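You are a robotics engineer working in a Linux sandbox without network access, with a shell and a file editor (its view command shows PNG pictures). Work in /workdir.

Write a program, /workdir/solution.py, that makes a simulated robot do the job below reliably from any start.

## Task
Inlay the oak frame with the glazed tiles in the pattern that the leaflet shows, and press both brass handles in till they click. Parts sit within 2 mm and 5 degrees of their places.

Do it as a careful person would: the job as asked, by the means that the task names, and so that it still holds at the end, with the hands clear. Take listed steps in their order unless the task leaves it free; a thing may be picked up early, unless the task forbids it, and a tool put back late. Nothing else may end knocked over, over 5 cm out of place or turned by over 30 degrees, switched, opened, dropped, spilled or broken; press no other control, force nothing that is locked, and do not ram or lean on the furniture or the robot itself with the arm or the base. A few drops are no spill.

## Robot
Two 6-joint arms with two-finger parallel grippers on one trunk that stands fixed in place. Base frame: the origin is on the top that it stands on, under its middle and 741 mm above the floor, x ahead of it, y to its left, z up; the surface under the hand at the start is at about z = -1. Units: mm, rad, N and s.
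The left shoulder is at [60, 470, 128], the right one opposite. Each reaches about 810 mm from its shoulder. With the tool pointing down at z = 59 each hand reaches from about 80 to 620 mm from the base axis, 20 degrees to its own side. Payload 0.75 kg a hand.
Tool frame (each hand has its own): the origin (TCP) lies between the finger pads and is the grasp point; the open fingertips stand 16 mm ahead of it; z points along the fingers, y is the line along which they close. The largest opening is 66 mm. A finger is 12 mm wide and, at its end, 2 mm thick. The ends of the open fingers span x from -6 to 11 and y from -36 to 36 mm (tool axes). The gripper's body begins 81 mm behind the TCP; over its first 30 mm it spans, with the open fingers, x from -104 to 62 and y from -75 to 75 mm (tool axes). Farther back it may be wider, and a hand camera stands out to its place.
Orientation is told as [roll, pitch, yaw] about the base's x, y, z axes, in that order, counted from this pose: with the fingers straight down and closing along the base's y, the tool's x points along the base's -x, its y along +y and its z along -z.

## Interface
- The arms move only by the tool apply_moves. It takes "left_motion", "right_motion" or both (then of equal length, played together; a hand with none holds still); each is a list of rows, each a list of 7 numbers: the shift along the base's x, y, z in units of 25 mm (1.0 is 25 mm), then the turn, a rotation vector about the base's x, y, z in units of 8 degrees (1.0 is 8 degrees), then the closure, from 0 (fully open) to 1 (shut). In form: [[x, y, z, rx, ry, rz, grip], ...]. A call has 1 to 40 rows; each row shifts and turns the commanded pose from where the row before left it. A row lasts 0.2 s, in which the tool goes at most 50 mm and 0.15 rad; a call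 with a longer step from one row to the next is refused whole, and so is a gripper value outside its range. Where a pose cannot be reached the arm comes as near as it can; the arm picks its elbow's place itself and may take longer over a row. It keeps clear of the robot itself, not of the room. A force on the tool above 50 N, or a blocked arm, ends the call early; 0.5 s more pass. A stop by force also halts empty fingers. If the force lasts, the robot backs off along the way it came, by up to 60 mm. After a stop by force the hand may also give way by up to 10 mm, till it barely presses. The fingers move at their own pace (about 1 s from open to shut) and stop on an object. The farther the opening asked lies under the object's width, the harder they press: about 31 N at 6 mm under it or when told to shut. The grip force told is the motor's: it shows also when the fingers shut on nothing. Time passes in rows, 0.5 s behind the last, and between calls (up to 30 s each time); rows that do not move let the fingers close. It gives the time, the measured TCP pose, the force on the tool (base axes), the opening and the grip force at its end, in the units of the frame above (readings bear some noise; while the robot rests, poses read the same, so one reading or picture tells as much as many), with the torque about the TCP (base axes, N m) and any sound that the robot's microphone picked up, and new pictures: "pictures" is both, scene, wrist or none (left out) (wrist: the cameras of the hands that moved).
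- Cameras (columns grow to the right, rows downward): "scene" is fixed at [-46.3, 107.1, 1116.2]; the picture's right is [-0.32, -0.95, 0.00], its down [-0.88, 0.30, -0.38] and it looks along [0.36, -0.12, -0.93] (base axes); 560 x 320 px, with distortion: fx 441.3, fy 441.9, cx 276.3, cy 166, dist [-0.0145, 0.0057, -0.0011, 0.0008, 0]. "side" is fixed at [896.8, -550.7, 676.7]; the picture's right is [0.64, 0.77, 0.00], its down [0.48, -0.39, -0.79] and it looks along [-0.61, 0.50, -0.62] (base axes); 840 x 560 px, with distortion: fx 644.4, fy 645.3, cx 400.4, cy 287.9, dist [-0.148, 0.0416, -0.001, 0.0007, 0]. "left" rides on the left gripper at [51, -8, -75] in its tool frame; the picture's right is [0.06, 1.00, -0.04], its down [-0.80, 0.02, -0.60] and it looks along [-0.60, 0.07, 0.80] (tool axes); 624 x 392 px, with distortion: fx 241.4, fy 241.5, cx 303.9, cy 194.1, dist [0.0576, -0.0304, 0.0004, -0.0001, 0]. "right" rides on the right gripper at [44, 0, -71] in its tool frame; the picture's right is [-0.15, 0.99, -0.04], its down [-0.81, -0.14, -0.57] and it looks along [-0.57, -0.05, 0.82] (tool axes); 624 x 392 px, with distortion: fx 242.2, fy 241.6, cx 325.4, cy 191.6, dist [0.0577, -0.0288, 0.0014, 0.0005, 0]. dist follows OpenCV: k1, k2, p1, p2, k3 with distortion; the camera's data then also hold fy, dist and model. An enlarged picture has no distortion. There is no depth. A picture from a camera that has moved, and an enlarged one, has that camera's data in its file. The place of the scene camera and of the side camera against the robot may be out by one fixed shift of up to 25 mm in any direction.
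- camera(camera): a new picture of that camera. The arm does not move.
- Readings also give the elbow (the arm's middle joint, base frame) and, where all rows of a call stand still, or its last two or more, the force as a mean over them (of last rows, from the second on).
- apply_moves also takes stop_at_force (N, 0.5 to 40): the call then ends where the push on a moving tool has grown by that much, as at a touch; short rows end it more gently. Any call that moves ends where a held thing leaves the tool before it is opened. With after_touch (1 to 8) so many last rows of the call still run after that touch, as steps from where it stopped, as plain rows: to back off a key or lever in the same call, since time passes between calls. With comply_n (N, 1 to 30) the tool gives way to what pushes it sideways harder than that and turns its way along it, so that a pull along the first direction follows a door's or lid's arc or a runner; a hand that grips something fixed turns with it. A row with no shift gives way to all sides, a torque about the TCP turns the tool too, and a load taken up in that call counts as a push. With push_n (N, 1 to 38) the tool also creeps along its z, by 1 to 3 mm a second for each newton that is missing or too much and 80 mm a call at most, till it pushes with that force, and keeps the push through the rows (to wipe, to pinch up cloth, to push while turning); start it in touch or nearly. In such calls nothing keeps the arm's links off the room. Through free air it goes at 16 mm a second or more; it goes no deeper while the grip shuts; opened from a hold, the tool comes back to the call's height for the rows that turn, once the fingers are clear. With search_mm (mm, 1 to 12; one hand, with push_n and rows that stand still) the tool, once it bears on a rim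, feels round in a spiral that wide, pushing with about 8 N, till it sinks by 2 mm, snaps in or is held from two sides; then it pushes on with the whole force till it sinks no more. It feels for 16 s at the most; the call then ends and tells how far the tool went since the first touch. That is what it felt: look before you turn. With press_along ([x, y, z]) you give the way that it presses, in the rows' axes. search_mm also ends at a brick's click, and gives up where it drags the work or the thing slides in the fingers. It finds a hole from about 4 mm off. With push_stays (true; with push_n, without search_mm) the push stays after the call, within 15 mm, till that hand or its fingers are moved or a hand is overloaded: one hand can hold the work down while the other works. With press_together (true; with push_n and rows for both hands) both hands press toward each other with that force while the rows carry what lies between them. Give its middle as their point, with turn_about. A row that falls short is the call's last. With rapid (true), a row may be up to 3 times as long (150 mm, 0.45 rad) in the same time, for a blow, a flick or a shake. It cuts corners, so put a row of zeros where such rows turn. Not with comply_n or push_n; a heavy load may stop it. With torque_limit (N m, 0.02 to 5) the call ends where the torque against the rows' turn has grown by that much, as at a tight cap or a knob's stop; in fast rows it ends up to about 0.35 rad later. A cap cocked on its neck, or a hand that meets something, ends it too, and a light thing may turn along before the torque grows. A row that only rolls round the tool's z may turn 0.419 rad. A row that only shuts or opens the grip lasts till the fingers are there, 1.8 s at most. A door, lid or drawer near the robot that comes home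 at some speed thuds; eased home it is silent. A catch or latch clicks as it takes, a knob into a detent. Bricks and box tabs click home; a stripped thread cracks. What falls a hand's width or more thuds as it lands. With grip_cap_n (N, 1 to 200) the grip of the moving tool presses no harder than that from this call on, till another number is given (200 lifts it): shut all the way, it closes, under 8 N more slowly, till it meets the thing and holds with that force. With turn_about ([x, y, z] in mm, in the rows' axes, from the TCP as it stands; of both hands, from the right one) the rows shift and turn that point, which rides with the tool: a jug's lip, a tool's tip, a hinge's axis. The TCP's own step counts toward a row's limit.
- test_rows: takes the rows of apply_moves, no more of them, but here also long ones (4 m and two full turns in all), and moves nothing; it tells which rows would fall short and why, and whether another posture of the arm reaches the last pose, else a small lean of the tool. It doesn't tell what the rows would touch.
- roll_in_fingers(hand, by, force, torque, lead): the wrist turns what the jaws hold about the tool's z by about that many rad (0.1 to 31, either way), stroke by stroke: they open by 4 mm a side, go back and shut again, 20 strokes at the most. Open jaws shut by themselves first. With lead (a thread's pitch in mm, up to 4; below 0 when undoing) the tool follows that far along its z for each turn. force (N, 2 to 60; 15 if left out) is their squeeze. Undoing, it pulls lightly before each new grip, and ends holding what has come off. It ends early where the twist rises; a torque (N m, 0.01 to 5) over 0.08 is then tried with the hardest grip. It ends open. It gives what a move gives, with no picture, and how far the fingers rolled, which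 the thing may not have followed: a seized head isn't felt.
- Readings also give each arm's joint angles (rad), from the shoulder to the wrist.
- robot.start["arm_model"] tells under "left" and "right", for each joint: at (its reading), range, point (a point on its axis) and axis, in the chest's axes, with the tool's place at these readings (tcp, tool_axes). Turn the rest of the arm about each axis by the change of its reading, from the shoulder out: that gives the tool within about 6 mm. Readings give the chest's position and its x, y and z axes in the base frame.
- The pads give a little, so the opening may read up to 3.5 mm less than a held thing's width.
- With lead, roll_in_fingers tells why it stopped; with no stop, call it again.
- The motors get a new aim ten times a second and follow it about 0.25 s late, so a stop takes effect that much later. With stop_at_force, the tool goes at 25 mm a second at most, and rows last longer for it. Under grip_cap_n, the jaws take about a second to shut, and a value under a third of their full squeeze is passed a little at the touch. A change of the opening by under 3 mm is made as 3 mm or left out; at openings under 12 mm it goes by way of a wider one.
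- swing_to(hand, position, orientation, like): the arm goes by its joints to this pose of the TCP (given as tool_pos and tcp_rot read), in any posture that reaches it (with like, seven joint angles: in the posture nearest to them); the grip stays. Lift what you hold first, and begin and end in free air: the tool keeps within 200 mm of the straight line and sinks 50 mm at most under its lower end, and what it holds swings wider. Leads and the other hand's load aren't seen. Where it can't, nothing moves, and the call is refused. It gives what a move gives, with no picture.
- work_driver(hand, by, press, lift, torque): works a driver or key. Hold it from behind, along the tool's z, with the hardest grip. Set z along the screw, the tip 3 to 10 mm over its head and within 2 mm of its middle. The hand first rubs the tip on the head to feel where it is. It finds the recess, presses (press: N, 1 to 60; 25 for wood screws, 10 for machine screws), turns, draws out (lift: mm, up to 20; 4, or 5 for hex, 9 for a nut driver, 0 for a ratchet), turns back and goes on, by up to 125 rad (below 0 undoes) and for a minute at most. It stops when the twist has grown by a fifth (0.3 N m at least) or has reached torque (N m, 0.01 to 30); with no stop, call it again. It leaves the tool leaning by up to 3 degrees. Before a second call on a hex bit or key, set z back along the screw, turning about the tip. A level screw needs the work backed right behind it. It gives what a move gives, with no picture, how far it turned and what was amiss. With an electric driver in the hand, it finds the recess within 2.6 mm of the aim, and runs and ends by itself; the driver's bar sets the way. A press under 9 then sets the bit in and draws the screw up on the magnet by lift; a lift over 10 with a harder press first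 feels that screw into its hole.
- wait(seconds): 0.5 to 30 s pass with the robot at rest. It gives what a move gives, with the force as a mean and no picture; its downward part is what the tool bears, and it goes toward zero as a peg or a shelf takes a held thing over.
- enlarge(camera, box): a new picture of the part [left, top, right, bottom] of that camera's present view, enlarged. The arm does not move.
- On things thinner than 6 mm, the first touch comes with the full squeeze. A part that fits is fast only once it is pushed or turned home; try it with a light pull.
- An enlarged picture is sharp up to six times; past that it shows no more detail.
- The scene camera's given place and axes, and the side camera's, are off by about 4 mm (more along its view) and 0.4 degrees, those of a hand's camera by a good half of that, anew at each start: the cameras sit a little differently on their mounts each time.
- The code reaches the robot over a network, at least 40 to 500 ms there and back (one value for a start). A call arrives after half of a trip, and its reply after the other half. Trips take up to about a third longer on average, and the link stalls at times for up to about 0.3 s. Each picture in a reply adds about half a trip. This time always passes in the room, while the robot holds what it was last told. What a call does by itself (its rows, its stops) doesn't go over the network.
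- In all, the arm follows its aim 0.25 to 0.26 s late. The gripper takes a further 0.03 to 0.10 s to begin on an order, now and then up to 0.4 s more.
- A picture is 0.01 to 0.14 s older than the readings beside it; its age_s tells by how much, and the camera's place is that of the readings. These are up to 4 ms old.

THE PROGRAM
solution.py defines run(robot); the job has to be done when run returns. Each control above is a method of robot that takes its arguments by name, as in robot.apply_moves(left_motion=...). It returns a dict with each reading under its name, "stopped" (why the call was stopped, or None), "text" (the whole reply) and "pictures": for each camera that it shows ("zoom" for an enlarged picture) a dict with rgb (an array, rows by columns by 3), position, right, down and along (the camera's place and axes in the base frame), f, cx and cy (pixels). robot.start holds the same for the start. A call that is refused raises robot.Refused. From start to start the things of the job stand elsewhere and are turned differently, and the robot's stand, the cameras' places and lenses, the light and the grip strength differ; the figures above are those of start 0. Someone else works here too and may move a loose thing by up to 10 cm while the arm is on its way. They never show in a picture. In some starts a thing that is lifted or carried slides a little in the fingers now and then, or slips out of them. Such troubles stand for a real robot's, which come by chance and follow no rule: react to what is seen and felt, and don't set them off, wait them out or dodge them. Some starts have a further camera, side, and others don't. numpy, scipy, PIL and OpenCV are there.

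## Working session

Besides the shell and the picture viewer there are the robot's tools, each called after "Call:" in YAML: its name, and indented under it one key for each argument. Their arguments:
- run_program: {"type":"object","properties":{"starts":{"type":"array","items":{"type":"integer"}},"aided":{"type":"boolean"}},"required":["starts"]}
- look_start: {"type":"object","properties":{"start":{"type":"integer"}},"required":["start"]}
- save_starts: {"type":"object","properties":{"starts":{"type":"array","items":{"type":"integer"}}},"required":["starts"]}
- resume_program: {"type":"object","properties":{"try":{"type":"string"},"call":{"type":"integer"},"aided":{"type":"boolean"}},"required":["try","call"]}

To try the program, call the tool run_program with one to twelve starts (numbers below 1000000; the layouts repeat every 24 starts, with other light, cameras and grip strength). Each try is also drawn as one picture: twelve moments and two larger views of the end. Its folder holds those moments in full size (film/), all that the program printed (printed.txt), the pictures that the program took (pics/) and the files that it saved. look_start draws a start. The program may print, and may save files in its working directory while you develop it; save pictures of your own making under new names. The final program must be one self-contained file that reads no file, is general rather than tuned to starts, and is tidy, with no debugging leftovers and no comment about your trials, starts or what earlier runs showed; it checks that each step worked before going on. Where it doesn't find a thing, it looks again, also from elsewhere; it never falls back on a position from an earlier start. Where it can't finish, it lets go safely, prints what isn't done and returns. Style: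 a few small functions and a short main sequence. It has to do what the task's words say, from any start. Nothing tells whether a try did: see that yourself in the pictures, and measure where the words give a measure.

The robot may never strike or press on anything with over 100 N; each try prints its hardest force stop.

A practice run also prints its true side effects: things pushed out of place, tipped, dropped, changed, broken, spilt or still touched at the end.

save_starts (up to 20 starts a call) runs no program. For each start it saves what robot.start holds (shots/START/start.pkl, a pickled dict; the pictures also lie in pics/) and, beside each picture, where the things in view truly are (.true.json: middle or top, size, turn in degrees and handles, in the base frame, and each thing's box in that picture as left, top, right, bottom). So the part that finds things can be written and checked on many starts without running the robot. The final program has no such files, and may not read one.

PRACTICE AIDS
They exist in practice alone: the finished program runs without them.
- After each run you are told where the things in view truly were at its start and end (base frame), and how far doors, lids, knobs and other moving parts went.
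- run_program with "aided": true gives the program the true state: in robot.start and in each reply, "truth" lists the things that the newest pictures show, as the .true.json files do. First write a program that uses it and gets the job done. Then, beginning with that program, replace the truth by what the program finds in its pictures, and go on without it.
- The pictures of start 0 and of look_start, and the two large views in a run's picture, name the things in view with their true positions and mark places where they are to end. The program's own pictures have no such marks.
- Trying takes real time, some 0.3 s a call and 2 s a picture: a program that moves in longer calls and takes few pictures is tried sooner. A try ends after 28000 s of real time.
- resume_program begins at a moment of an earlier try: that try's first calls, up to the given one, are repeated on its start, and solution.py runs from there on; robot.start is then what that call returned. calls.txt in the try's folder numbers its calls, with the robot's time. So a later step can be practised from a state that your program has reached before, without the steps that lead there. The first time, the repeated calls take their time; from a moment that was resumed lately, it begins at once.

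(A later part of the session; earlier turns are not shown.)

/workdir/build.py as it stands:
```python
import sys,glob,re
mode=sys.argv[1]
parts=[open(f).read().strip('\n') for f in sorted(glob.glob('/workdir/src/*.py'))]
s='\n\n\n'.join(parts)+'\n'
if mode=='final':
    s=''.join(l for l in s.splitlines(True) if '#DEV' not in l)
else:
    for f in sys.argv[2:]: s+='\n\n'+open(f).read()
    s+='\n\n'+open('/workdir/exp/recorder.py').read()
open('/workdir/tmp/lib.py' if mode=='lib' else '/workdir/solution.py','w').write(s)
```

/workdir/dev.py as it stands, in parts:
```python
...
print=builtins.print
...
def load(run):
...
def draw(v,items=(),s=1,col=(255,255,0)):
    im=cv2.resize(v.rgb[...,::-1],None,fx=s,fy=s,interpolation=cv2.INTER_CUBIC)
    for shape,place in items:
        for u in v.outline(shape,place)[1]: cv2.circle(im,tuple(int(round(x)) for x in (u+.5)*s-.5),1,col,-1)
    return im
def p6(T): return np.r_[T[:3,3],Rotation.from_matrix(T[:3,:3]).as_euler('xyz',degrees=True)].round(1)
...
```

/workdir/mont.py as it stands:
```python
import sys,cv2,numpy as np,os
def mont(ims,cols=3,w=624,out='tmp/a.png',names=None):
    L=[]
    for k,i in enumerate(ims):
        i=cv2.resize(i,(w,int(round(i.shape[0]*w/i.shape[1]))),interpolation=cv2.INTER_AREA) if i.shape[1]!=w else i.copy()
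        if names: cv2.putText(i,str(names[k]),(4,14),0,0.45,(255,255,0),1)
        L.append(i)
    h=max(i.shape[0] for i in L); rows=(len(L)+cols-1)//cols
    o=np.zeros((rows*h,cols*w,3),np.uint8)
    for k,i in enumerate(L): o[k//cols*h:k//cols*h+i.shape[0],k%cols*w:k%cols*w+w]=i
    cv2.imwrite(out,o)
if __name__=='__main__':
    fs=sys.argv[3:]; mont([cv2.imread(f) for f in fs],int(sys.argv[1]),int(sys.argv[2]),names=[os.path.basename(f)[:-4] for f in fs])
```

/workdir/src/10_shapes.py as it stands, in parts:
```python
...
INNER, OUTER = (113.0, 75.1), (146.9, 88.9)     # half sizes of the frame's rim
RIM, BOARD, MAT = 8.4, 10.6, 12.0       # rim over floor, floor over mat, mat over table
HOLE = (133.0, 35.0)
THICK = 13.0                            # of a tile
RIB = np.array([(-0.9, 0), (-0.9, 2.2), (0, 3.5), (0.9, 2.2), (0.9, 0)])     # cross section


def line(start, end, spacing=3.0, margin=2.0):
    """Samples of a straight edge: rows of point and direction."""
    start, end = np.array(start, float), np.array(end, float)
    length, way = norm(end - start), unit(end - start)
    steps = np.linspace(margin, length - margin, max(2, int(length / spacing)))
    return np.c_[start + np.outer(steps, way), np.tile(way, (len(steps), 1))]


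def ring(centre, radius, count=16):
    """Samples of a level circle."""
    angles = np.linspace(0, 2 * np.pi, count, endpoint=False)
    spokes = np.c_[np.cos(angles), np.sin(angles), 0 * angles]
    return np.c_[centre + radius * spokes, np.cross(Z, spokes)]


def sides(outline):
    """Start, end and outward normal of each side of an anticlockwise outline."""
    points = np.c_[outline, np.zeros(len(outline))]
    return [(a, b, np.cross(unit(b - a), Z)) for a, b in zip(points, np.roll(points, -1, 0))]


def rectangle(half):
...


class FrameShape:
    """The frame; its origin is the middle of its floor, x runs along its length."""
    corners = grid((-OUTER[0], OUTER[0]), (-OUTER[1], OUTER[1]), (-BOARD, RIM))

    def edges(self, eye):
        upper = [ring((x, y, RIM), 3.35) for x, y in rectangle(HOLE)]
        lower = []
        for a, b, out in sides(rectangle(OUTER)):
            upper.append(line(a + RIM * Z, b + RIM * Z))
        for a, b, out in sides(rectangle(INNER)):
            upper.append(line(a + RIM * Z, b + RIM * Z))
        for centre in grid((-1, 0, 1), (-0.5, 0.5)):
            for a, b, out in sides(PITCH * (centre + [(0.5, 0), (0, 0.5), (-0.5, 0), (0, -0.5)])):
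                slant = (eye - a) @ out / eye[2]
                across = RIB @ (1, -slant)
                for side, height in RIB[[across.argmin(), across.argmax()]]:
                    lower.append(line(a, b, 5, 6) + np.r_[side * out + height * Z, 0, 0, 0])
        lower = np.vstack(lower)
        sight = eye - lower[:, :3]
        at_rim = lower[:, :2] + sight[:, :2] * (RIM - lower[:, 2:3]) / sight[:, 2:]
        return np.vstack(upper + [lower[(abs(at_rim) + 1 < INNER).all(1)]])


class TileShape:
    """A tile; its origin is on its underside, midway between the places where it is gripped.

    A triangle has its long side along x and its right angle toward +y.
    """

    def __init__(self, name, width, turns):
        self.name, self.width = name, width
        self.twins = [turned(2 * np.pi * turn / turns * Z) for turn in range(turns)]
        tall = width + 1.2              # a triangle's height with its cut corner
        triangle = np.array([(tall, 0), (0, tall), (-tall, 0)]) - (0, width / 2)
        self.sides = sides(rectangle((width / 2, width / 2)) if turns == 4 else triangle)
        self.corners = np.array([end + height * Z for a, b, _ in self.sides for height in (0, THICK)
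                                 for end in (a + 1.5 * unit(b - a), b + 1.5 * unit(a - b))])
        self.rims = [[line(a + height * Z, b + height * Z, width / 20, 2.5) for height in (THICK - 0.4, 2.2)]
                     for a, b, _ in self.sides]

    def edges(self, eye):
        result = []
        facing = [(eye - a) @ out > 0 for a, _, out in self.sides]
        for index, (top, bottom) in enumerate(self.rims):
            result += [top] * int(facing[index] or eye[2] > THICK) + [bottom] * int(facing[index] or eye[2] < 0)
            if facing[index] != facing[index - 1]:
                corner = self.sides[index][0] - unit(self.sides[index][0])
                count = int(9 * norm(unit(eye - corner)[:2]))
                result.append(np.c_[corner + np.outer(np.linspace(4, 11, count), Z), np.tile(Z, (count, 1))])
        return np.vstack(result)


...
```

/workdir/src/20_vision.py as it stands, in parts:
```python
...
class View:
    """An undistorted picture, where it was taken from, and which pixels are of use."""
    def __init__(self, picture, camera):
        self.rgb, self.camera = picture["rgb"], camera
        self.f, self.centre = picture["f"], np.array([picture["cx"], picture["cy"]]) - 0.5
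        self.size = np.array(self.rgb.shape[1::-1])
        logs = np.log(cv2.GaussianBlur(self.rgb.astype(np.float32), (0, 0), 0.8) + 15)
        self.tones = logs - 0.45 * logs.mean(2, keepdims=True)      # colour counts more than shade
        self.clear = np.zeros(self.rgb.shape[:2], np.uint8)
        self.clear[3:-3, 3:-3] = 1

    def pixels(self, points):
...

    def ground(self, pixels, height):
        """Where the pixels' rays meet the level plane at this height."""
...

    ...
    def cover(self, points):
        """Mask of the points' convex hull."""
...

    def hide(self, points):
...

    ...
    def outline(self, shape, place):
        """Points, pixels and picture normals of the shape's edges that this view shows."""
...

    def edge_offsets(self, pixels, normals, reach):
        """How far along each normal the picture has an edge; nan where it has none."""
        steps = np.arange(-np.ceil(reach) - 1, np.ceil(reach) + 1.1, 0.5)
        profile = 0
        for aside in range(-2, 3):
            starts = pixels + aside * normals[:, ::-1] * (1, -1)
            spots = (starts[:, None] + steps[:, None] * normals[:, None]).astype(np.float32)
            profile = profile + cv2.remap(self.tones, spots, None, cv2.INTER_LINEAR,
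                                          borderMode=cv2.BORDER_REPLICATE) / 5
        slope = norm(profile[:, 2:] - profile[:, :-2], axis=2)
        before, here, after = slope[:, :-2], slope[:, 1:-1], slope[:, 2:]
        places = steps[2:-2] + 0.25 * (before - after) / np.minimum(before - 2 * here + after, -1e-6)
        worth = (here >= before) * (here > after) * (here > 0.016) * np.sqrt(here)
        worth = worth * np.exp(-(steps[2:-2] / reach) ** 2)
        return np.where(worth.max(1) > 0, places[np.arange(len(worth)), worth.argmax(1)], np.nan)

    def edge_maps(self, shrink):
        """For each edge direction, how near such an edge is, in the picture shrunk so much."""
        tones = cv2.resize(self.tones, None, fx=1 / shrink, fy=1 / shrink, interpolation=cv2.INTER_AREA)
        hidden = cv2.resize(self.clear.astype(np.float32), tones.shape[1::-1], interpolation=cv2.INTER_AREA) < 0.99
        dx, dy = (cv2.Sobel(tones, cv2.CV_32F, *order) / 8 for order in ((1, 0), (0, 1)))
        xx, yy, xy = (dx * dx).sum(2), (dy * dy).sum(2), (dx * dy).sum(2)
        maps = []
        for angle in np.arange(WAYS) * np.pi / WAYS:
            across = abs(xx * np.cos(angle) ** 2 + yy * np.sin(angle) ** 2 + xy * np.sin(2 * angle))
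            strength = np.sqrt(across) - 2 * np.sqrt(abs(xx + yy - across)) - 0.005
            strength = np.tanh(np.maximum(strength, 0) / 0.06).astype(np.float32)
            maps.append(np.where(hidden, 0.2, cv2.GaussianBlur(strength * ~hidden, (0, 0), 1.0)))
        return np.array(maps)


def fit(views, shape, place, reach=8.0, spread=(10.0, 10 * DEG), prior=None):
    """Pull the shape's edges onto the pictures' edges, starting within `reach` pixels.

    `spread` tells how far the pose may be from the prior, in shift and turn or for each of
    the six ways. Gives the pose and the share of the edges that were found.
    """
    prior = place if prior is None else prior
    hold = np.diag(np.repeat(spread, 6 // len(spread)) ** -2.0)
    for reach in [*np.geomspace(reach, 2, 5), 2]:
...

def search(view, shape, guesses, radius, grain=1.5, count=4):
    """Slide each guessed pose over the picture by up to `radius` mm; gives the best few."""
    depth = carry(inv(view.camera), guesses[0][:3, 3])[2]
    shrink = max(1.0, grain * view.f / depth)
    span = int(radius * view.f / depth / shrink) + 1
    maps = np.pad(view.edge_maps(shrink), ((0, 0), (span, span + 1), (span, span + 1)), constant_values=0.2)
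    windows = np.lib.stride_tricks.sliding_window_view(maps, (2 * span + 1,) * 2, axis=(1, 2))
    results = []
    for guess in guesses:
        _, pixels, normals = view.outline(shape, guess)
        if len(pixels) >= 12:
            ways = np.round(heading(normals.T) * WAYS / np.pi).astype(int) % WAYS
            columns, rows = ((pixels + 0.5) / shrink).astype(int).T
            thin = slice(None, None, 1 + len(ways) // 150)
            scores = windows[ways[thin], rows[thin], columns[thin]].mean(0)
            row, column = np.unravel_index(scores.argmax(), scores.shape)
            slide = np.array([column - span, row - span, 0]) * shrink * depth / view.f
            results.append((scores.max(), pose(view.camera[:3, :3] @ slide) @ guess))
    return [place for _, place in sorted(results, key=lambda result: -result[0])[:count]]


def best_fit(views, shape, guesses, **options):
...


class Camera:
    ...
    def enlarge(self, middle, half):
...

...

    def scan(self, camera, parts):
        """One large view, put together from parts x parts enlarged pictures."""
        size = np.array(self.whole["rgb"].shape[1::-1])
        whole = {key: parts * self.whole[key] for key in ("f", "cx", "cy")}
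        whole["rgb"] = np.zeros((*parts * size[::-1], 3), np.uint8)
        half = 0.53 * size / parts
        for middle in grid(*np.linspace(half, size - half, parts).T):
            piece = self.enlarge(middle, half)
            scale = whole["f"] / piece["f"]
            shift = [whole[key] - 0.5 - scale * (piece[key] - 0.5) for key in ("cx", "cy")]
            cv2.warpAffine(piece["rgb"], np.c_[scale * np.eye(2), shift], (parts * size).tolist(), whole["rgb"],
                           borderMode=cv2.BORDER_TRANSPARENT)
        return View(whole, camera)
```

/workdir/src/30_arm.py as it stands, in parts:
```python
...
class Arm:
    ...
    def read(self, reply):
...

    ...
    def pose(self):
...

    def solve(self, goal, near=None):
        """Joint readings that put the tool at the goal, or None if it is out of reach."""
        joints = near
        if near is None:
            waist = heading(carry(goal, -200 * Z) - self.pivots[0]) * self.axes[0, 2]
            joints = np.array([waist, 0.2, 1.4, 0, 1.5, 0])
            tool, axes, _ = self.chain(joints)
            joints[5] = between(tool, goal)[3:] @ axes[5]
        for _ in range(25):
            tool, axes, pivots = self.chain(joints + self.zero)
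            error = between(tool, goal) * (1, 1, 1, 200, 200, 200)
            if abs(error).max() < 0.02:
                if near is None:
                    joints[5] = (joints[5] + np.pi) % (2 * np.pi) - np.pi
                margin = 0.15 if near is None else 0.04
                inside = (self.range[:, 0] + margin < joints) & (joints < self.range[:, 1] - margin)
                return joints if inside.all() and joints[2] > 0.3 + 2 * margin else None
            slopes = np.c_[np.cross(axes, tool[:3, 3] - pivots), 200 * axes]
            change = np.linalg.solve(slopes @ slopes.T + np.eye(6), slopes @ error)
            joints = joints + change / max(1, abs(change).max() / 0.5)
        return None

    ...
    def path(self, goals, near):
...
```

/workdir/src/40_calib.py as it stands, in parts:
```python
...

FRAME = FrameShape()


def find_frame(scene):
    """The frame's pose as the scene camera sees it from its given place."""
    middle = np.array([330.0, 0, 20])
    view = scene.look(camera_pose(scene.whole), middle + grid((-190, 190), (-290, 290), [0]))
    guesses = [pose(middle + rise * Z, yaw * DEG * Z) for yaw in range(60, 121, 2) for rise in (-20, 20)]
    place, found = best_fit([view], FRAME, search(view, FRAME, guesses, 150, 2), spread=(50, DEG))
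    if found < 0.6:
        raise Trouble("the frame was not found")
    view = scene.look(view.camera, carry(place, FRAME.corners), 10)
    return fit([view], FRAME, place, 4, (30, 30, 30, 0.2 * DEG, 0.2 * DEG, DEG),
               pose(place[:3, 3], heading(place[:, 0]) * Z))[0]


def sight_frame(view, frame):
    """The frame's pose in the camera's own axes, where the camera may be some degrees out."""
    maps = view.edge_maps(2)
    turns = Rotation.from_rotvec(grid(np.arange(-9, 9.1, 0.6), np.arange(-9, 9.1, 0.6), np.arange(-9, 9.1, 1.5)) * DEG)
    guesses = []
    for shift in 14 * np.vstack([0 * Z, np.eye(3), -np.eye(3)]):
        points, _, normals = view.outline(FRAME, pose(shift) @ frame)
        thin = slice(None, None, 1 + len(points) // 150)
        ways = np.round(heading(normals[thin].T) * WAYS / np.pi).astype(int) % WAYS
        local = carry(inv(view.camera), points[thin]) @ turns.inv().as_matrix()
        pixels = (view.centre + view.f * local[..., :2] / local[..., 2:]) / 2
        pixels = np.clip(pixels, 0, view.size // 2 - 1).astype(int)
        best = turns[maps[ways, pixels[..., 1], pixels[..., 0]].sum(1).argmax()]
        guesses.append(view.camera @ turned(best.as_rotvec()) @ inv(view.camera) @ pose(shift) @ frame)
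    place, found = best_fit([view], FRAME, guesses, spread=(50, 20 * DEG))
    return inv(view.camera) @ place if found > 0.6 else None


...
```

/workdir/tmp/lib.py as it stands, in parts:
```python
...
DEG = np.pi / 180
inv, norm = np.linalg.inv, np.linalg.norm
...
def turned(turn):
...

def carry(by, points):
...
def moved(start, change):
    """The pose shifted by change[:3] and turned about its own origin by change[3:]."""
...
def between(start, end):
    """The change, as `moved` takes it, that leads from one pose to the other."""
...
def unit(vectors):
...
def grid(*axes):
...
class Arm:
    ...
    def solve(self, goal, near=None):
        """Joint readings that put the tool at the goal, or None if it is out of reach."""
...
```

View /workdir/tmp/a.png

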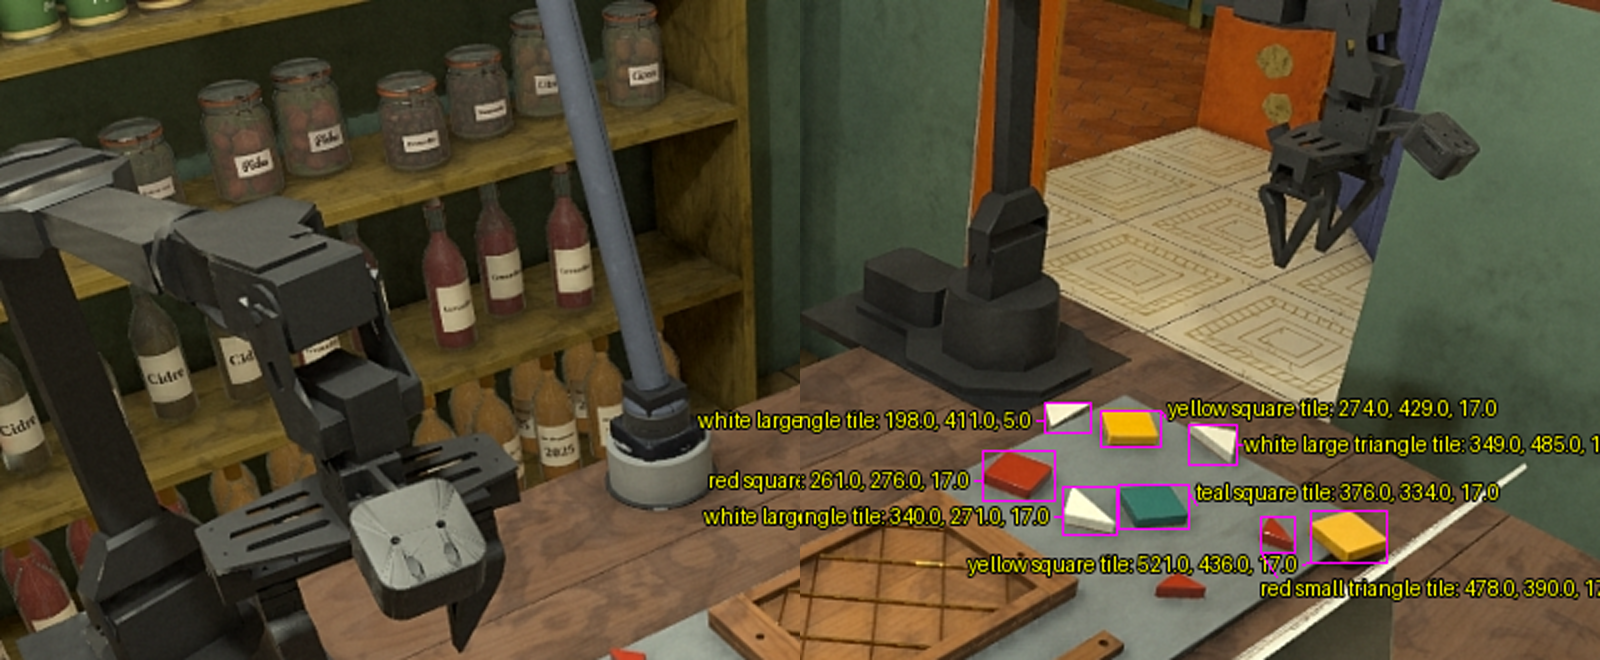

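```bash
cd /workdir && python3 - <<'E'
s=open('src/10_shapes.py').read()
a=s.index('class FrameShape'); b=s.index('class TileShape')
frame=s[a:b]
s=s[:a]+'''class Prism:
    """An upright solid on an anticlockwise outline."""

    def __init__(self, outline, bottom, top, spacing=3.0, shown=(0, 0)):
        self.sides, self.bottom, self.top = sides(outline), bottom, top
        self.corners = np.array([a + height * Z for a, _, _ in self.sides for height in (bottom, top)])
        self.hulls = [self.corners]
        self.planes = np.array([[*out, -out @ a] for a, _, out in self.sides] + [[*Z, -top], [*-Z, bottom]])
        self.rims = [[line(a + height * Z, b + height * Z, spacing, 2.5) for height in np.add((bottom, top), shown)]
                     for a, b, _ in self.sides]

    def distance(self, points):
        return (points @ self.planes[:, :3].T + self.planes[:, 3]).max(1)

    def edges(self, eye):
        """Samples of the edges that can be seen from the eye."""
        result, facing = [], self.planes @ np.append(eye, 1) > 0
        for index, (lower, upper) in enumerate(self.rims):
            result += [upper] * int(facing[index] or facing[-2]) + [lower] * int(facing[index] or facing[-1])
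            if facing[index] != facing[:-2][index - 1]:
                corner = self.sides[index][0] - unit(self.sides[index][0])
                heights = np.linspace(self.bottom + 4, self.top - 2, int(9 * norm(unit(eye - corner)[:2])))
                result.append(np.r_[corner, Z] + np.outer(heights, (0, 0, 1, 0, 0, 0)))
        return np.vstack(result)


class TileShape(Prism):
    """A tile; its origin is on its underside, midway between the places where it is gripped.

    A triangle has its long side along x and its right angle toward +y.
    """

    def __init__(self, name, width, turns):
        tall = width + 1.2              # a triangle's height with its cut corner
        triangle = np.array([(tall, 0), (0, tall), (-tall, 0)]) - (0, width / 2)
        super().__init__(rectangle([width / 2] * 2) if turns == 4 else triangle, 0, THICK, width / 20, (2.2, -0.4))
        self.name, self.width = name, width
        self.twins = [turned(2 * np.pi * turn / turns * Z) for turn in range(turns)]
        self.middle = self.corners.mean(0)
        leaning = [turned(35 * DEG * turned(angle * DEG * Z)[:3, 0]) for angle in range(0, 360 // turns, 45)]
        standing = [turned(np.cross(Z, out) * np.pi / 2) for _, _, out in self.sides[::turns]]
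        self.attitudes = [np.eye(4)], leaning + standing


class HandleShape:
    """A handle; its origin is midway between the collars' undersides, x runs along the bar, z up."""
    name, width = "handle", 2 * TUBE
    twins = [np.eye(4), turned(np.pi * Z)]
    middle = 16 * Z
    attitudes = [turned(96 * DEG * X)], [turned(roll * DEG * X) for roll in (0, 25, 50, 72, 120)]

    def __init__(self):
        bend = np.linspace(0.1, 1.47, 6)
        half = np.vstack([line((0, 0, BAR), (24, 0, BAR), 2.4, 1.2), line((35, 0, 6), (35, 0, 17), 2, 1),
                          np.c_[24 + 11 * np.sin(bend), 0 * bend, 17 + 11 * np.cos(bend),
                                np.cos(bend), 0 * bend, -np.sin(bend)],
                          line((35, 0, -1), (35, 0, -5.5), 1, 0)])
        self.spine = np.vstack([half, half * (-1, 1, 1, -1, 1, 1)])
        self.radii = np.where(self.spine[:, 2] > 0, TUBE, 2.8)
        self.discs = [(np.array((x, 0, z)), ring((x, 0, z), radius, count), face) for x in (-35, 35)
                      for z, radius, count, face in ((0, 6.9, 16, -1), (2.5, 6.9, 16, 1), (-PIN, 1.6, 6, -1))]
        self.hulls = [centre + radius * grid(*[(-0.8, 0.8)] * 3) for centre, radius in zip(self.spine[:, :3], self.radii)]
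        self.hulls += [rim[:, :3] for _, rim, _ in self.discs]
        self.corners = np.vstack([self.edges(1000 * axis)[:, :3] for axis in (Y, -Y, -Z, Z)])

    def distance(self, points):
        return (norm(points[:, None] - self.spine[:, :3], axis=2) - TUBE).min(1)

    def edges(self, eye):
        aside = self.radii[:, None] * unit(np.cross(self.spine[:, 3:], eye - self.spine[:, :3]))
        result = [self.spine + side * np.c_[aside, 0 * aside] for side in (-1, 1)]
        for centre, rim, face in self.discs:
            result.append(rim[((rim[:, :3] - centre) @ (eye - centre) > 0) | (face * (eye - centre)[2] > 0)])
        return np.vstack(result)


'''+frame.replace('class FrameShape:','class FrameShape(Prism):').replace('''    corners = grid((-OUTER[0], OUTER[0]), (-OUTER[1], OUTER[1]), (-BOARD, RIM))
''','''
    def __init__(self):
        super().__init__(rectangle(OUTER), -BOARD, RIM)
        self.hollow = Prism(rectangle(INNER), 0, 99)

    def distance(self, points):
        return np.maximum(super().distance(points), -self.hollow.distance(points))
''').replace('''        lower = []
        for a, b, out in sides(rectangle(OUTER)):
            upper.append(line(a + RIM * Z, b + RIM * Z))
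        for a, b, out in sides(rectangle(INNER)):
            upper.append(line(a + RIM * Z, b + RIM * Z))
''','''        upper += [line(a + RIM * Z, b + RIM * Z) for a, b, _ in self.sides + self.hollow.sides]
        lower = []
''')+'''FRAME, HANDLE = FrameShape(), HandleShape()
SQUARE, LARGE, SMALL = TileShape("square", 50, 4), TileShape("large triangle", 32.4, 1), TileShape("small triangle", 21.4, 1)
MAT = Prism(rectangle((450, 150)), -12, 0, 8)
TABLE = Prism(rectangle((2000, 2000)), -500, MAT.bottom, 500)
STRIP = Prism(rectangle((48, 11)), 0, 7.6)              # the handles' wooden holders
LEAFLET = Prism(rectangle((210.5, 150)) + (0, 150), -0.1, 0, 8)
'''
s=s.replace('RIM, BOARD, MAT = 8.4, 10.6, 12.0       # rim over floor, floor over mat, mat over table','RIM, BOARD = 8.4, 9.6                   # rim over floor, floor over mat').replace('THICK = 13.0                            # of a tile\n','''THICK = 13.0                            # of a tile
TUBE, BAR, PIN = 4.3, 28.0, 8.0         # a handle's radius, its bar over its collars, its pins' length
''')
open('src/10_shapes.py','w').write(s)
s=open('src/40_calib.py').read().replace('FRAME = FrameShape()\n\n\n',''); open('src/40_calib.py','w').write(s)
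s=open('src/30_arm.py').read().replace('joints[2] > 0.3 + 2 * margin','joints[2] > (0.6 if near is None else 0.2)'); open('src/30_arm.py','w').write(s)
s=open('src/20_vision.py').read()
a=s.index('    def scan(')
s=s[:a]+'''    def scan(self, camera, parts):
        """One large view, put together from parts x parts enlarged pictures."""
        size = np.array(self.whole["rgb"].shape[1::-1])
        rough, half = self.enlarge(size / 2, size / 2), 0.53 * size / parts
        whole = {key: parts * rough[key] for key in ("f", "cx", "cy")}
        whole["rgb"] = cv2.resize(rough["rgb"], None, fx=parts, fy=parts)
        for middle in grid(*np.linspace(half, size - half, parts).T):
            piece = self.enlarge(middle, half)
            scale = whole["f"] / piece["f"]
            shift = [whole[key] - 0.5 - scale * (piece[key] - 0.5) for key in ("cx", "cy")]
            piece = cv2.cvtColor(piece["rgb"], cv2.COLOR_RGB2RGBA)
            piece = cv2.warpAffine(piece, np.c_[scale * np.eye(2), shift], whole["rgb"].shape[1::-1])
            inside = piece[..., 3] == 255
            gain = np.median((whole["rgb"][inside] + 1.0) / (piece[inside, :3] + 1.0), axis=0)
            whole["rgb"][inside] = np.minimum(gain * piece[inside, :3], 255)
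        return View(whole, camera)
'''
open('src/20_vision.py','w').write(s)
E
cat > src/50_bench.py <<'E'
# ---------------------------------------------------------------- what lies where

class Thing:
    def __init__(self, shape, place):
        self.shape, self.place = shape, place
        self.tint = np.zeros(2)         # the strongest colour seen on it: log of red / green, green / blue
        self.failures = 0

    @property
    def middle(self):
        return carry(self.place, self.shape.middle)

    def hide_in(self, view):
        for hull in self.shape.hulls:
            view.hide(carry(self.place, hull))


def resting(shape, attitude, spot):
    """The shape in this attitude with its middle over the spot and its lowest point at its level."""
    offset = np.append(carry(attitude, shape.middle)[:2], carry(attitude, shape.corners)[:, 2].min())
    return pose(spot - offset) @ attitude


def find_mat(view, frame):
    guesses = [frame @ pose(-BOARD * Z, yaw * DEG * Z) for yaw in np.arange(-8, 8.1, 0.5)]
    return best_fit([view], MAT, search(view, MAT, guesses, 120, 2.5), reach=5, spread=(20, 20, 0.01, 1e-4, 1e-4, DEG))


def find_leaflet(view, mat):
    guesses = [mat @ pose((0, -175, MAT.bottom), yaw * DEG * Z) @ turned(60 * DEG * X) for yaw in range(170, 191)]
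    guesses = search(view, LEAFLET, guesses, 100, 2.5, 6)
    for guess in guesses:
        guess[:3, 3] = view.ground(view.pixels(guess[:3, 3]), mat[2, 3] + MAT.bottom)
    return best_fit([view], LEAFLET, guesses, reach=10, spread=(20, 20, 0.1, DEG, DEG, 3 * DEG))
E
cat > tmp/t.py <<'E'
import sys; sys.path.insert(0,"/workdir")
from dev import *
for s in(24,26,27,29,30,31,32,33,34,35):
    st,rec,K,view=load('012_start%d'%s); fr=K[0]['frame']; v=view(K[1]); t=time.time()
    m,sh=find_mat(v,fr); l,s2=find_leaflet(v,m); print(s,p6(inv(fr)@m),round(sh,2),p6(inv(m)@l),round(s2,2),round(time.time()-t,1))
    for k in K:
        if k['tag']=='tile':
            v=view(k); t=k['truth']; out=[]
            for S in(SQUARE,LARGE,SMALL):
                g=[resting(S,turned(y*DEG*Z),np.r_[t['centre'][:2],t['centre'][2]-6.5]) for y in range(0,360//len(S.twins),6)]
                T,sh=best_fit([v],S,search(v,S,g,20,1.5,3),reach=12,spread=(10,10,4,10*DEG,10*DEG,10*DEG)); out.append(round(sh,2))
                if S.name in t['name']: best=T; B=S
            px=np.log(v.rgb[cv2.erode(v.cover(carry(best,B.corners))&v.clear,np.ones((5,5)))>0]+15.); c=px[:,:2]-px[:,1:]; n=norm(c,axis=1)
            print('   ',t['name'][:12].ljust(12),np.array(out),'tilt',t['tilt'],round(np.arccos(best[2,2])/DEG,1),'dz',round(carry(best,6.5*Z)[2]-t['centre'][2],1),np.median(c,0),np.median(c[n>np.quantile(n,.7)],0)) if s in(26,29,31,33) or t['tilt'] else 0
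E
python3 tmp/t.py
```

```text
24 [ -7.5 -35.3  -0.3   0.   -0.    0. ] 0.57 [   8.  -181.6  -12.    59.5   -0.5  180. ] 0.96 0.3
    yellow large [0.62 0.96 0.84] tilt 17 15.7 dz 0.5 [0.48 1.96] [0.48 2.17]
26 [ -6.5 -35.3   0.8   0.    0.    0. ] 0.42 [   5.8 -175.2  -12.    58.7   -0.5  179.7] 0.9 0.2
    yellow squar [0.96 0.75 0.74] tilt 0 1.7 dz 0.7 [0.36 1.63] [0.41 1.88]
    teal square  [0.91 0.48 0.68] tilt 0 0.4 dz 0.4 [-0.23  0.17] [-0.38  0.19]
    teal square  [0.9  0.72 0.72] tilt 0 6.8 dz -2.2 [-0.45  0.19] [-0.6   0.22]
    white large  [0.44 0.97 0.78] tilt 0 6.6 dz -0.5 [0.07 0.18] [0.07 0.19]
    yellow large [0.61 0.9  0.77] tilt 0 3.1 dz -3.5 [0.35 1.46] [0.41 1.96]
    red square t [0.95 0.7  0.66] tilt 0 1.3 dz -3.0 [0.85 0.41] [1.05 0.46]
    red square t [0.92 0.74 0.8 ] tilt 0 4.3 dz -6.0 [1.03 0.49] [1.14 0.58]
    yellow squar [0.83 0.78 0.61] tilt 0 4.2 dz -4.0 [0.36 1.58] [0.37 1.96]
    teal square  [0.9  0.75 0.73] tilt 0 7.5 dz -2.6 [-0.41  0.26] [-0.54  0.28]
    yellow large [0.51 0.87 0.87] tilt 0 4.5 dz -4.2 [0.37 2.13] [0.37 2.18]
27 [ -5.6 -36.6  -2.9  -0.   -0.   -0. ] 0.65 [   0.8 -186.8  -12.    59.7   -0.1 -179.3] 1.0 0.2
29 [ -2.1 -40.1  -9.2   0.   -0.   -0. ] 0.64 [   2.1 -174.2  -12.    59.     0.2 -179.9] 0.85 0.3
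    red square t [0.8  0.73 0.62] tilt 0 7.0 dz -4.8 [0.89 0.29] [0.95 0.39]
    yellow squar [0.86 0.8  0.59] tilt 0 4.9 dz -4.7 [0.31 1.6 ] [0.36 1.82]
    teal square  [0.99 0.66 0.57] tilt 0 1.3 dz -1.1 [-0.4   0.06] [-0.57  0.12]
    white large  [0.7  0.98 0.79] tilt 0 1.8 dz 0.1 [0.05 0.07] [0.06 0.11]
    white large  [0.7  0.98 0.78] tilt 0 0.5 dz 0.0 [0.05 0.09] [0.06 0.1 ]
    red square t [0.79 0.73 0.77] tilt 0 3.0 dz -0.4 [1.02 0.46] [1.12 0.56]
    yellow squar [0.9  0.81 0.83] tilt 0 0.9 dz -0.6 [0.4  1.51] [0.42 1.73]
    teal square  [0.93 0.72 0.7 ] tilt 0 1.4 dz -0.0 [-0.36  0.12] [-0.53  0.13]
    teal square  [0.88 0.78 0.8 ] tilt 0 3.6 dz -0.9 [-0.5   0.12] [-0.59  0.13]
    white large  [0.52 0.96 0.78] tilt 0 0.4 dz 2.4 [0.12 0.14] [0.12 0.15]
30 [ -4.  -35.    0.7  -0.   -0.   -0. ] 0.54 [   4.6 -175.7  -12.    60.     0.6 -179.7] 0.82 0.2
    teal square  [0.83 0.84 0.71] tilt 19 5.9 dz -2.0 [-0.52  0.35] [-0.68  0.35]
31 [ -1.6 -39.6 -16.6   0.   -0.   -0. ] 0.77 [  23.4 -183.5  -12.    60.3    0.1  178.4] 0.84 0.2
    yellow squar [0.96 0.68 0.73] tilt 0 1.3 dz -0.7 [0.33 0.92] [0.35 1.1 ]
    teal square  [0.93 0.62 0.68] tilt 0 1.3 dz -2.1 [-0.54  0.06] [-0.59  0.07]
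    teal square  [0.97 0.68 0.59] tilt 0 0.3 dz -1.3 [-0.5  0.1] [-0.7   0.11]
    white large  [0.45 0.98 0.82] tilt 0 1.7 dz -1.5 [0.04 0.01] [0.07 0.06]
    white large  [0.64 0.98 0.8 ] tilt 0 2.3 dz -0.3 [0.04 0.01] [0.07 0.07]
    red square t [0.89 0.69 0.7 ] tilt 0 2.8 dz -0.4 [0.96 0.04] [1.14 0.07]
    red square t [0.92 0.76 0.7 ] tilt 0 2.3 dz -3.2 [1.02 0.05] [1.12 0.07]
    yellow squar [0.85 0.67 0.73] tilt 0 1.8 dz -1.1 [0.39 1.1 ] [0.41 1.62]
    teal square  [0.89 0.57 0.51] tilt 0 1.4 dz -2.7 [-0.58  0.11] [-0.65  0.12]
    white large  [0.49 0.97 0.78] tilt 0 3.7 dz -0.5 [0.08 0.03] [0.08 0.04]
32 [ -5.4 -33.7   0.4  -0.    0.   -0. ] 0.61 [   6.4 -176.9  -12.    60.     0.2 -179.9] 0.88 0.2
33 [  7.4 -33.2   4.3   0.   -0.   -0.4] 0.45 [ -11.3 -179.5  -12.    60.7    0.2  179.6] 0.84 0.2
    red square t [0.87 0.7  0.62] tilt 0 0.8 dz -0.9 [0.94 0.09] [1.04 0.14]
    teal square  [0.87 0.64 0.57] tilt 0 2.2 dz -2.6 [-0.33  0.12] [-0.46  0.16]
    teal square  [0.86 0.74 0.39] tilt 0 2.8 dz -2.3 [-0.55  0.16] [-0.63  0.19]
    teal square  [0.94 0.68 0.46] tilt 0 1.0 dz -1.1 [-0.47  0.14] [-0.59  0.17]
    white large  [0.57 0.96 0.72] tilt 0 1.1 dz -0.1 [0.04 0.1 ] [0.05 0.11]
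    yellow squar [0.98 0.79 0.79] tilt 0 1.0 dz 0.6 [0.39 1.17] [0.4  1.33]
    yellow squar [0.94 0.77 0.8 ] tilt 0 1.7 dz -0.4 [0.38 1.13] [0.4  1.29]
    teal square  [0.78 0.45 0.84] tilt 0 5.5 dz -1.5 [-0.44  0.19] [-0.58  0.19]
    white large  [0.53 0.96 0.84] tilt 0 1.4 dz 0.7 [0.08 0.21] [0.1  0.23]
    yellow large [0.43 0.87 0.83] tilt 0 2.7 dz -1.4 [0.37 1.24] [0.38 1.49]
34 [  6.8 -34.8  -0.3  -0.   -0.    0. ] 0.61 [ -12.7 -174.3  -12.1   59.8    0.4 -179.6] 0.98 0.2
35 [ -2.1 -36.6  -3.4  -0.   -0.   -0. ] 0.61 [  21.5 -185.5  -12.    59.6   -0.   179.9] 1.0 0.2
```

```bash
cd /workdir && cat > tmp/t.py <<'E'
import sys; sys.path.insert(0,"/workdir")
from dev import *
ims=[]
for s in(26,29,30,33):
    st,rec,K,view=load('012_start%d'%s)
    for k in K:
        if k['tag']=='tile':
            v=view(k); t=k['truth']; S=[S for S in(SQUARE,LARGE,SMALL) if S.name in t['name']][0]
            g=[resting(S,turned(y*DEG*Z),np.r_[t['centre'][:2],t['centre'][2]-6.5]) for y in range(0,360//len(S.twins),6)]
            T,sh=best_fit([v],S,search(v,S,g,20,1.5,3),reach=12,spread=(10,10,4,10*DEG,10*DEG,10*DEG))
            if abs(t['tilt']-np.arccos(T[2,2])/DEG)>4: ims.append(draw(v,[(S,T)],2)[60:660,280:980]); print(s,t['name'],round(v.f),np.median(norm(v.tones[1:]-v.tones[:-1],axis=2)))
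mont(ims[:8],4,450)
E
python3 tmp/t.py
```

```text
26 teal square tile 482 0.004728159
26 white large triangle tile 574 0.005103542
26 red square tile 528 0.009085041
26 yellow square tile 740 0.0070926314
26 teal square tile 614 0.007625513
26 yellow large triangle tile 537 0.00807086
29 red square tile 446 0.0045945486
29 yellow square tile 461 0.0046354383
30 teal square tile 595 0.012207919
33 teal square tile 736 0.007799876
```

View /workdir/tmp/a.png

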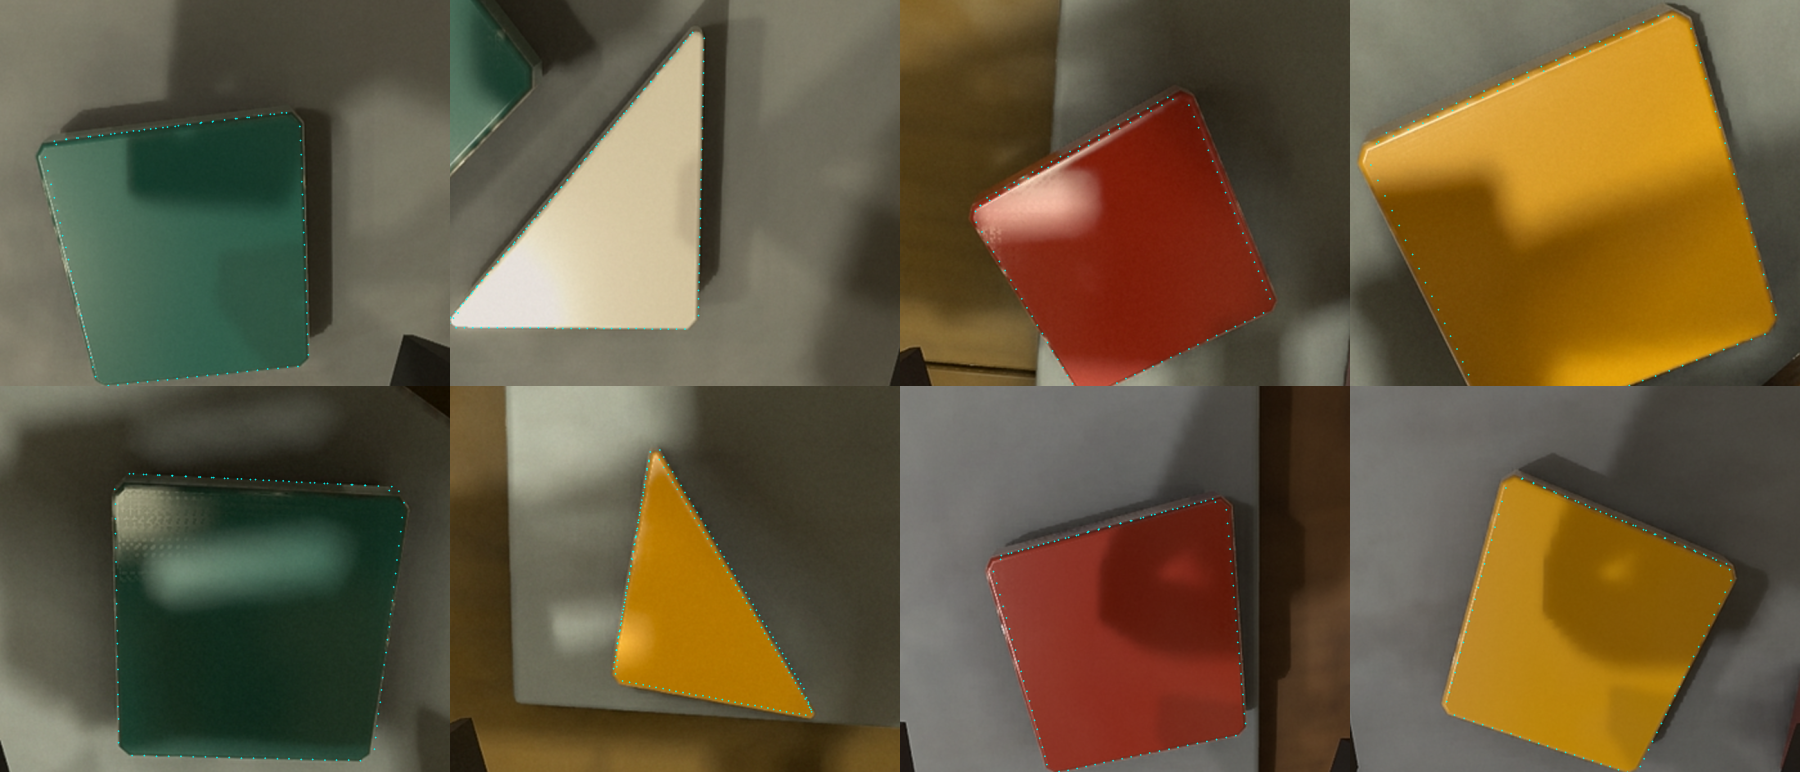

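```bash
cd /workdir && python3 - <<'E'
s=open('src/20_vision.py').read()
a=s.index('    def edge_offsets'); b=s.index('    def edge_maps')
s=s[:a]+'''    def edge_offsets(self, pixels, normals, reach):
        """How far along each normal the picture has an edge, and how strong that is."""
        steps = np.arange(-np.ceil(reach) - 1, np.ceil(reach) + 1.1, 0.5)
        profile = 0
        for aside in range(-2, 3):
            starts = pixels + aside * normals[:, ::-1] * (1, -1)
            spots = (starts[:, None] + steps[:, None] * normals[:, None]).astype(np.float32)
            profile = profile + cv2.remap(self.tones, spots, None, cv2.INTER_LINEAR,
                                          borderMode=cv2.BORDER_REPLICATE) / 5
        slope = norm(profile[:, 2:] - profile[:, :-2], axis=2)
        before, here, after = slope[:, :-2], slope[:, 1:-1], slope[:, 2:]
        places = steps[2:-2] + 0.25 * (before - after) / np.minimum(before - 2 * here + after, -1e-6)
        peaks = here * (here >= before) * (here > after)
        best = np.arange(len(peaks)), (peaks * np.exp(-2 * (steps[2:-2] / reach) ** 2)).argmax(1)
        return places[best].clip(-2 * reach, 2 * reach), peaks[best]

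'''+s[b:]
a=s.index('def fit('); b=s.index('def search(')
s=s[:a]+'''def fit(views, shape, place, reach=3.0, spread=(10.0, 10 * DEG), prior=None):
    """Pull the shape's edges onto the pictures' edges, starting within `reach` mm.

    `spread` tells how far the pose may be from the prior, in shift and turn or for each of
    the six ways. Gives the pose and the share of the edges that were found.
    """
    prior = place if prior is None else prior
    hold = np.diag(np.repeat(spread, 6 // len(spread)) ** -2.0)
    for narrowing in (0, 0.2, 0.4, 0.6, 0.8, 1, 1):
        rows = [np.zeros((0, 9))]
        for view in views:
            points, pixels, normals = view.outline(shape, place)
            if len(points):
                depth = carry(inv(view.camera), points)[:, 2:]
                pull = np.c_[view.f * normals, -(normals * (pixels - view.centre)).sum(1)]
                pull = pull / depth @ view.camera[:3, :3].T
                wide, narrow = np.maximum(2, np.array([reach, 0.7]) * view.f / np.median(depth))
                span = wide * (narrow / wide) ** narrowing
                offsets, strengths = view.edge_offsets(pixels, normals, span)
                trust = np.minimum(1, strengths / max(0.04, 0.2 * np.quantile(strengths, 0.75))) ** 2
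                rows.append(np.c_[np.c_[pull, np.cross(points - place[:3, 3], pull), offsets] / narrow,
                                  trust, np.full(len(trust), span / narrow)])
        rows = np.vstack(rows)
        if len(rows) < 12:
            return place, 0.0
        slopes, (offsets, trust, spans), change = rows[:, :6], rows[:, 6:].T, np.zeros(6)
        back = hold @ between(place, prior)
        for scales in np.outer(np.geomspace(1, 0.25, 7), spans):
            weighted = slopes.T * trust / (1 + ((offsets - slopes @ change) / scales) ** 2) / (2 * scales) ** 2
            change = np.linalg.solve(weighted @ slopes + hold, weighted @ offsets + back)
        place = moved(place, change)
    return place, np.mean(trust * (abs(offsets - slopes @ change) < 0.5))


'''+s[b:]
s=s.replace('0.8) + 15)','0.8) + 20)')
open('src/20_vision.py','w').write(s)
s=open('src/10_shapes.py').read()
s=s.replace('''        result, facing = [], self.planes @ np.append(eye, 1) > 0
        for index, (lower, upper) in enumerate(self.rims):
            result += [upper] * int(facing[index] or facing[-2]) + [lower] * int(facing[index] or facing[-1])
            if facing[index] != facing[:-2][index - 1]:''','''        *facing, above, below = self.planes @ np.append(eye, 1) / norm(eye)
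        result = []
        for index, (lower, upper) in enumerate(self.rims):
            result += [upper, lower] if facing[index] > 0.38 else [upper] * int(above > 0) + [lower] * int(below > 0)
            if facing[index] * facing[index - 1] < 0:''').replace('''        result = []
        for index, (lower''','''        result = [np.zeros((0, 6))]
        for index, (lower''').replace('int(9 * norm(unit(eye - corner)[:2]))','int(8 - 8 * above ** 2)').replace('8 - 8 * above ** 2','8 - 8 * unit(eye)[2] ** 2')
open('src/10_shapes.py','w').write(s)
s=open('src/40_calib.py').read()
s=s.replace('150, 2), spread','150, 2), reach=10, spread').replace('guesses, spread=(50, 20','guesses, reach=7, spread=(50, 20').replace('if found < 0.6','if found < 0.5').replace('if found > 0.6','if found > 0.5')
open('src/40_calib.py','w').write(s)
s=open('src/20_vision.py').read()
s=s.replace('''            slide = np.array([column - span, row - span, 0]) * shrink * depth / view.f
            results.append((scores.max(), pose(view.camera[:3, :3] @ slide) @ guess))
    return [place for _, place in sorted(results, key=lambda result: -result[0])[:count]]''','''            results.append((scores.max(), guess, np.array([column - span, row - span]) * shrink))
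    return [pose(view.ground(view.pixels(guess[:3, 3]) + slide, guess[2, 3])[0] - guess[:3, 3]) @ guess
            for _, guess, slide in sorted(results, key=lambda result: -result[0])[:count]]''').replace('"""Slide each guessed pose over the picture by','"""Slide each guessed pose sideways by')
open('src/20_vision.py','w').write(s)
s=open('src/50_bench.py').read()
s=s.replace('''    for guess in guesses:
        guess[:3, 3] = view.ground(view.pixels(guess[:3, 3]), mat[2, 3] + MAT.bottom)
''','').replace('reach=5, spread=(20, 20, 0.01','reach=8, spread=(20, 20, 0.01')
open('src/50_bench.py','w').write(s)
E
cat > tmp/t.py <<'E'
import sys; sys.path.insert(0,"/workdir")
from dev import *
R=[]; ims=[]
for s in(24,26,27,29,30,31,32,33,34,35):
    st,rec,K,view=load('012_start%d'%s); fr=K[0]['frame']; v=view(K[1]); t=time.time()
    m,sh=find_mat(v,fr); l,s2=find_leaflet(v,m); print(s,p6(inv(fr)@m),round(sh,2),p6(inv(m)@l),round(s2,2),round(time.time()-t,1))
    for k in K:
        if k['tag']=='tile':
            v=view(k); t=k['truth']; out=[]
            for S in(SQUARE,LARGE,SMALL):
                g=[resting(S,turned(y*DEG*Z),np.r_[t['centre'][:2],t['centre'][2]-6.5]) for y in range(0,360//len(S.twins),6)]
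                T,sh=best_fit([v],S,search(v,S,g,20,1.5,3),reach=4,spread=(10,10,4,10*DEG,10*DEG,10*DEG))
                if S.name in t['name']: best=T; B=S; sb=sh
                else: out.append(sh)
            R.append([B.width,sb,max(out),t['tilt'],np.arccos(best[2,2])/DEG,carry(best,6.5*Z)[2]-t['centre'][2]])
            if sb<.85 or abs(R[-1][3]-R[-1][4])>4 or t['tilt']: print('    ',np.array(R[-1])); ims.append(draw(v,[(B,best)],2)[60:660,280:980])
R=np.array(R)
for w in(50,32.4,21.4): print(w,(R[:,0]==w).sum(),np.quantile(R[(R[:,0]==w)&(R[:,3]==0)],[0,.1,.5,.9,1],axis=0).T[[1,2,4,5]] if (R[:,0]==w).any() else '')
mont(ims[:8],4,450)
E
python3 tmp/t.py
```

```text
24 [ -0.3 -39.5  -9.6   0.    0.   -0. ] 0.79 [   3.7 -182.1  -12.    58.     0.5 -179.4] 0.73 0.2
     [32.4   0.98  0.72 17.   15.71  0.38]
26 [  1.  -39.6  -9.6   0.    0.   -0. ] 0.91 [  -0.2 -176.2  -12.    61.1    0.5 -179.8] 0.94 0.2
     [32.4   0.98  0.72  0.    4.53 -1.63]
27 [  0.5 -39.7  -9.6   0.    0.    0. ] 0.88 [  -4.6 -186.6  -12.    61.3    0.2 -179.1] 0.91 0.2
29 [ -1.9 -39.6  -9.6   0.   -0.   -0. ] 0.83 [   1.9 -174.8  -12.    59.     0.2 -179.8] 0.85 0.3
30 [ -0.8 -39.5  -9.6   0.   -0.   -0. ] 0.8 [   1.5 -175.7  -12.    58.7   -0.1  179.9] 0.79 0.2
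     [50.    0.94  0.63 19.   19.92 -0.18]
     [50.    0.91  0.61  0.    4.25 -3.47]
31 [  1.4 -39.9  -9.6  -0.    0.   -0. ] 0.62 [  22.3 -182.6  -12.    61.3   -0.1  178.4] 0.93 0.2
32 [  1.4 -39.8  -9.6   0.    0.   -0. ] 0.74 [  -1.9 -175.7  -12.    58.5    0.5 -179.8] 0.77 0.2
     [32.4   0.99  0.73  0.    6.29 -0.92]
     [50.    0.89  0.57  0.    4.38  0.47]
33 [ -0.9 -39.6  -9.6   0.   -0.    0. ] 0.84 [  -0.9 -181.2  -12.    58.2   -0.4  178.7] 0.79 0.2
34 [ -0.6 -39.6  -9.6   0.   -0.   -0. ] 0.67 [  -7.5 -173.7  -12.    58.6   -0.4  179.9] 0.8 0.2
35 [ -0.9 -39.5  -9.6   0.   -0.   -0. ] 0.81 [  21.2 -185.3  -12.    61.     0.6 -179.9] 0.96 0.2
     [32.4   0.85  0.72  0.    9.1   0.6 ]
50 66 [[ 0.89  0.93  0.97  1.    1.  ]
 [ 0.56  0.59  0.64  0.72  0.83]
 [ 0.32  0.52  1.52  2.78  4.38]
 [-4.29 -3.23 -1.08  0.35  1.26]]
32.4 33 [[ 0.85  0.93  0.99  1.    1.  ]
 [ 0.62  0.67  0.71  0.76  0.78]
 [ 0.14  0.94  1.71  3.47  9.1 ]
 [-3.68 -1.39  0.4   4.06  6.34]]
21.4 0 
```

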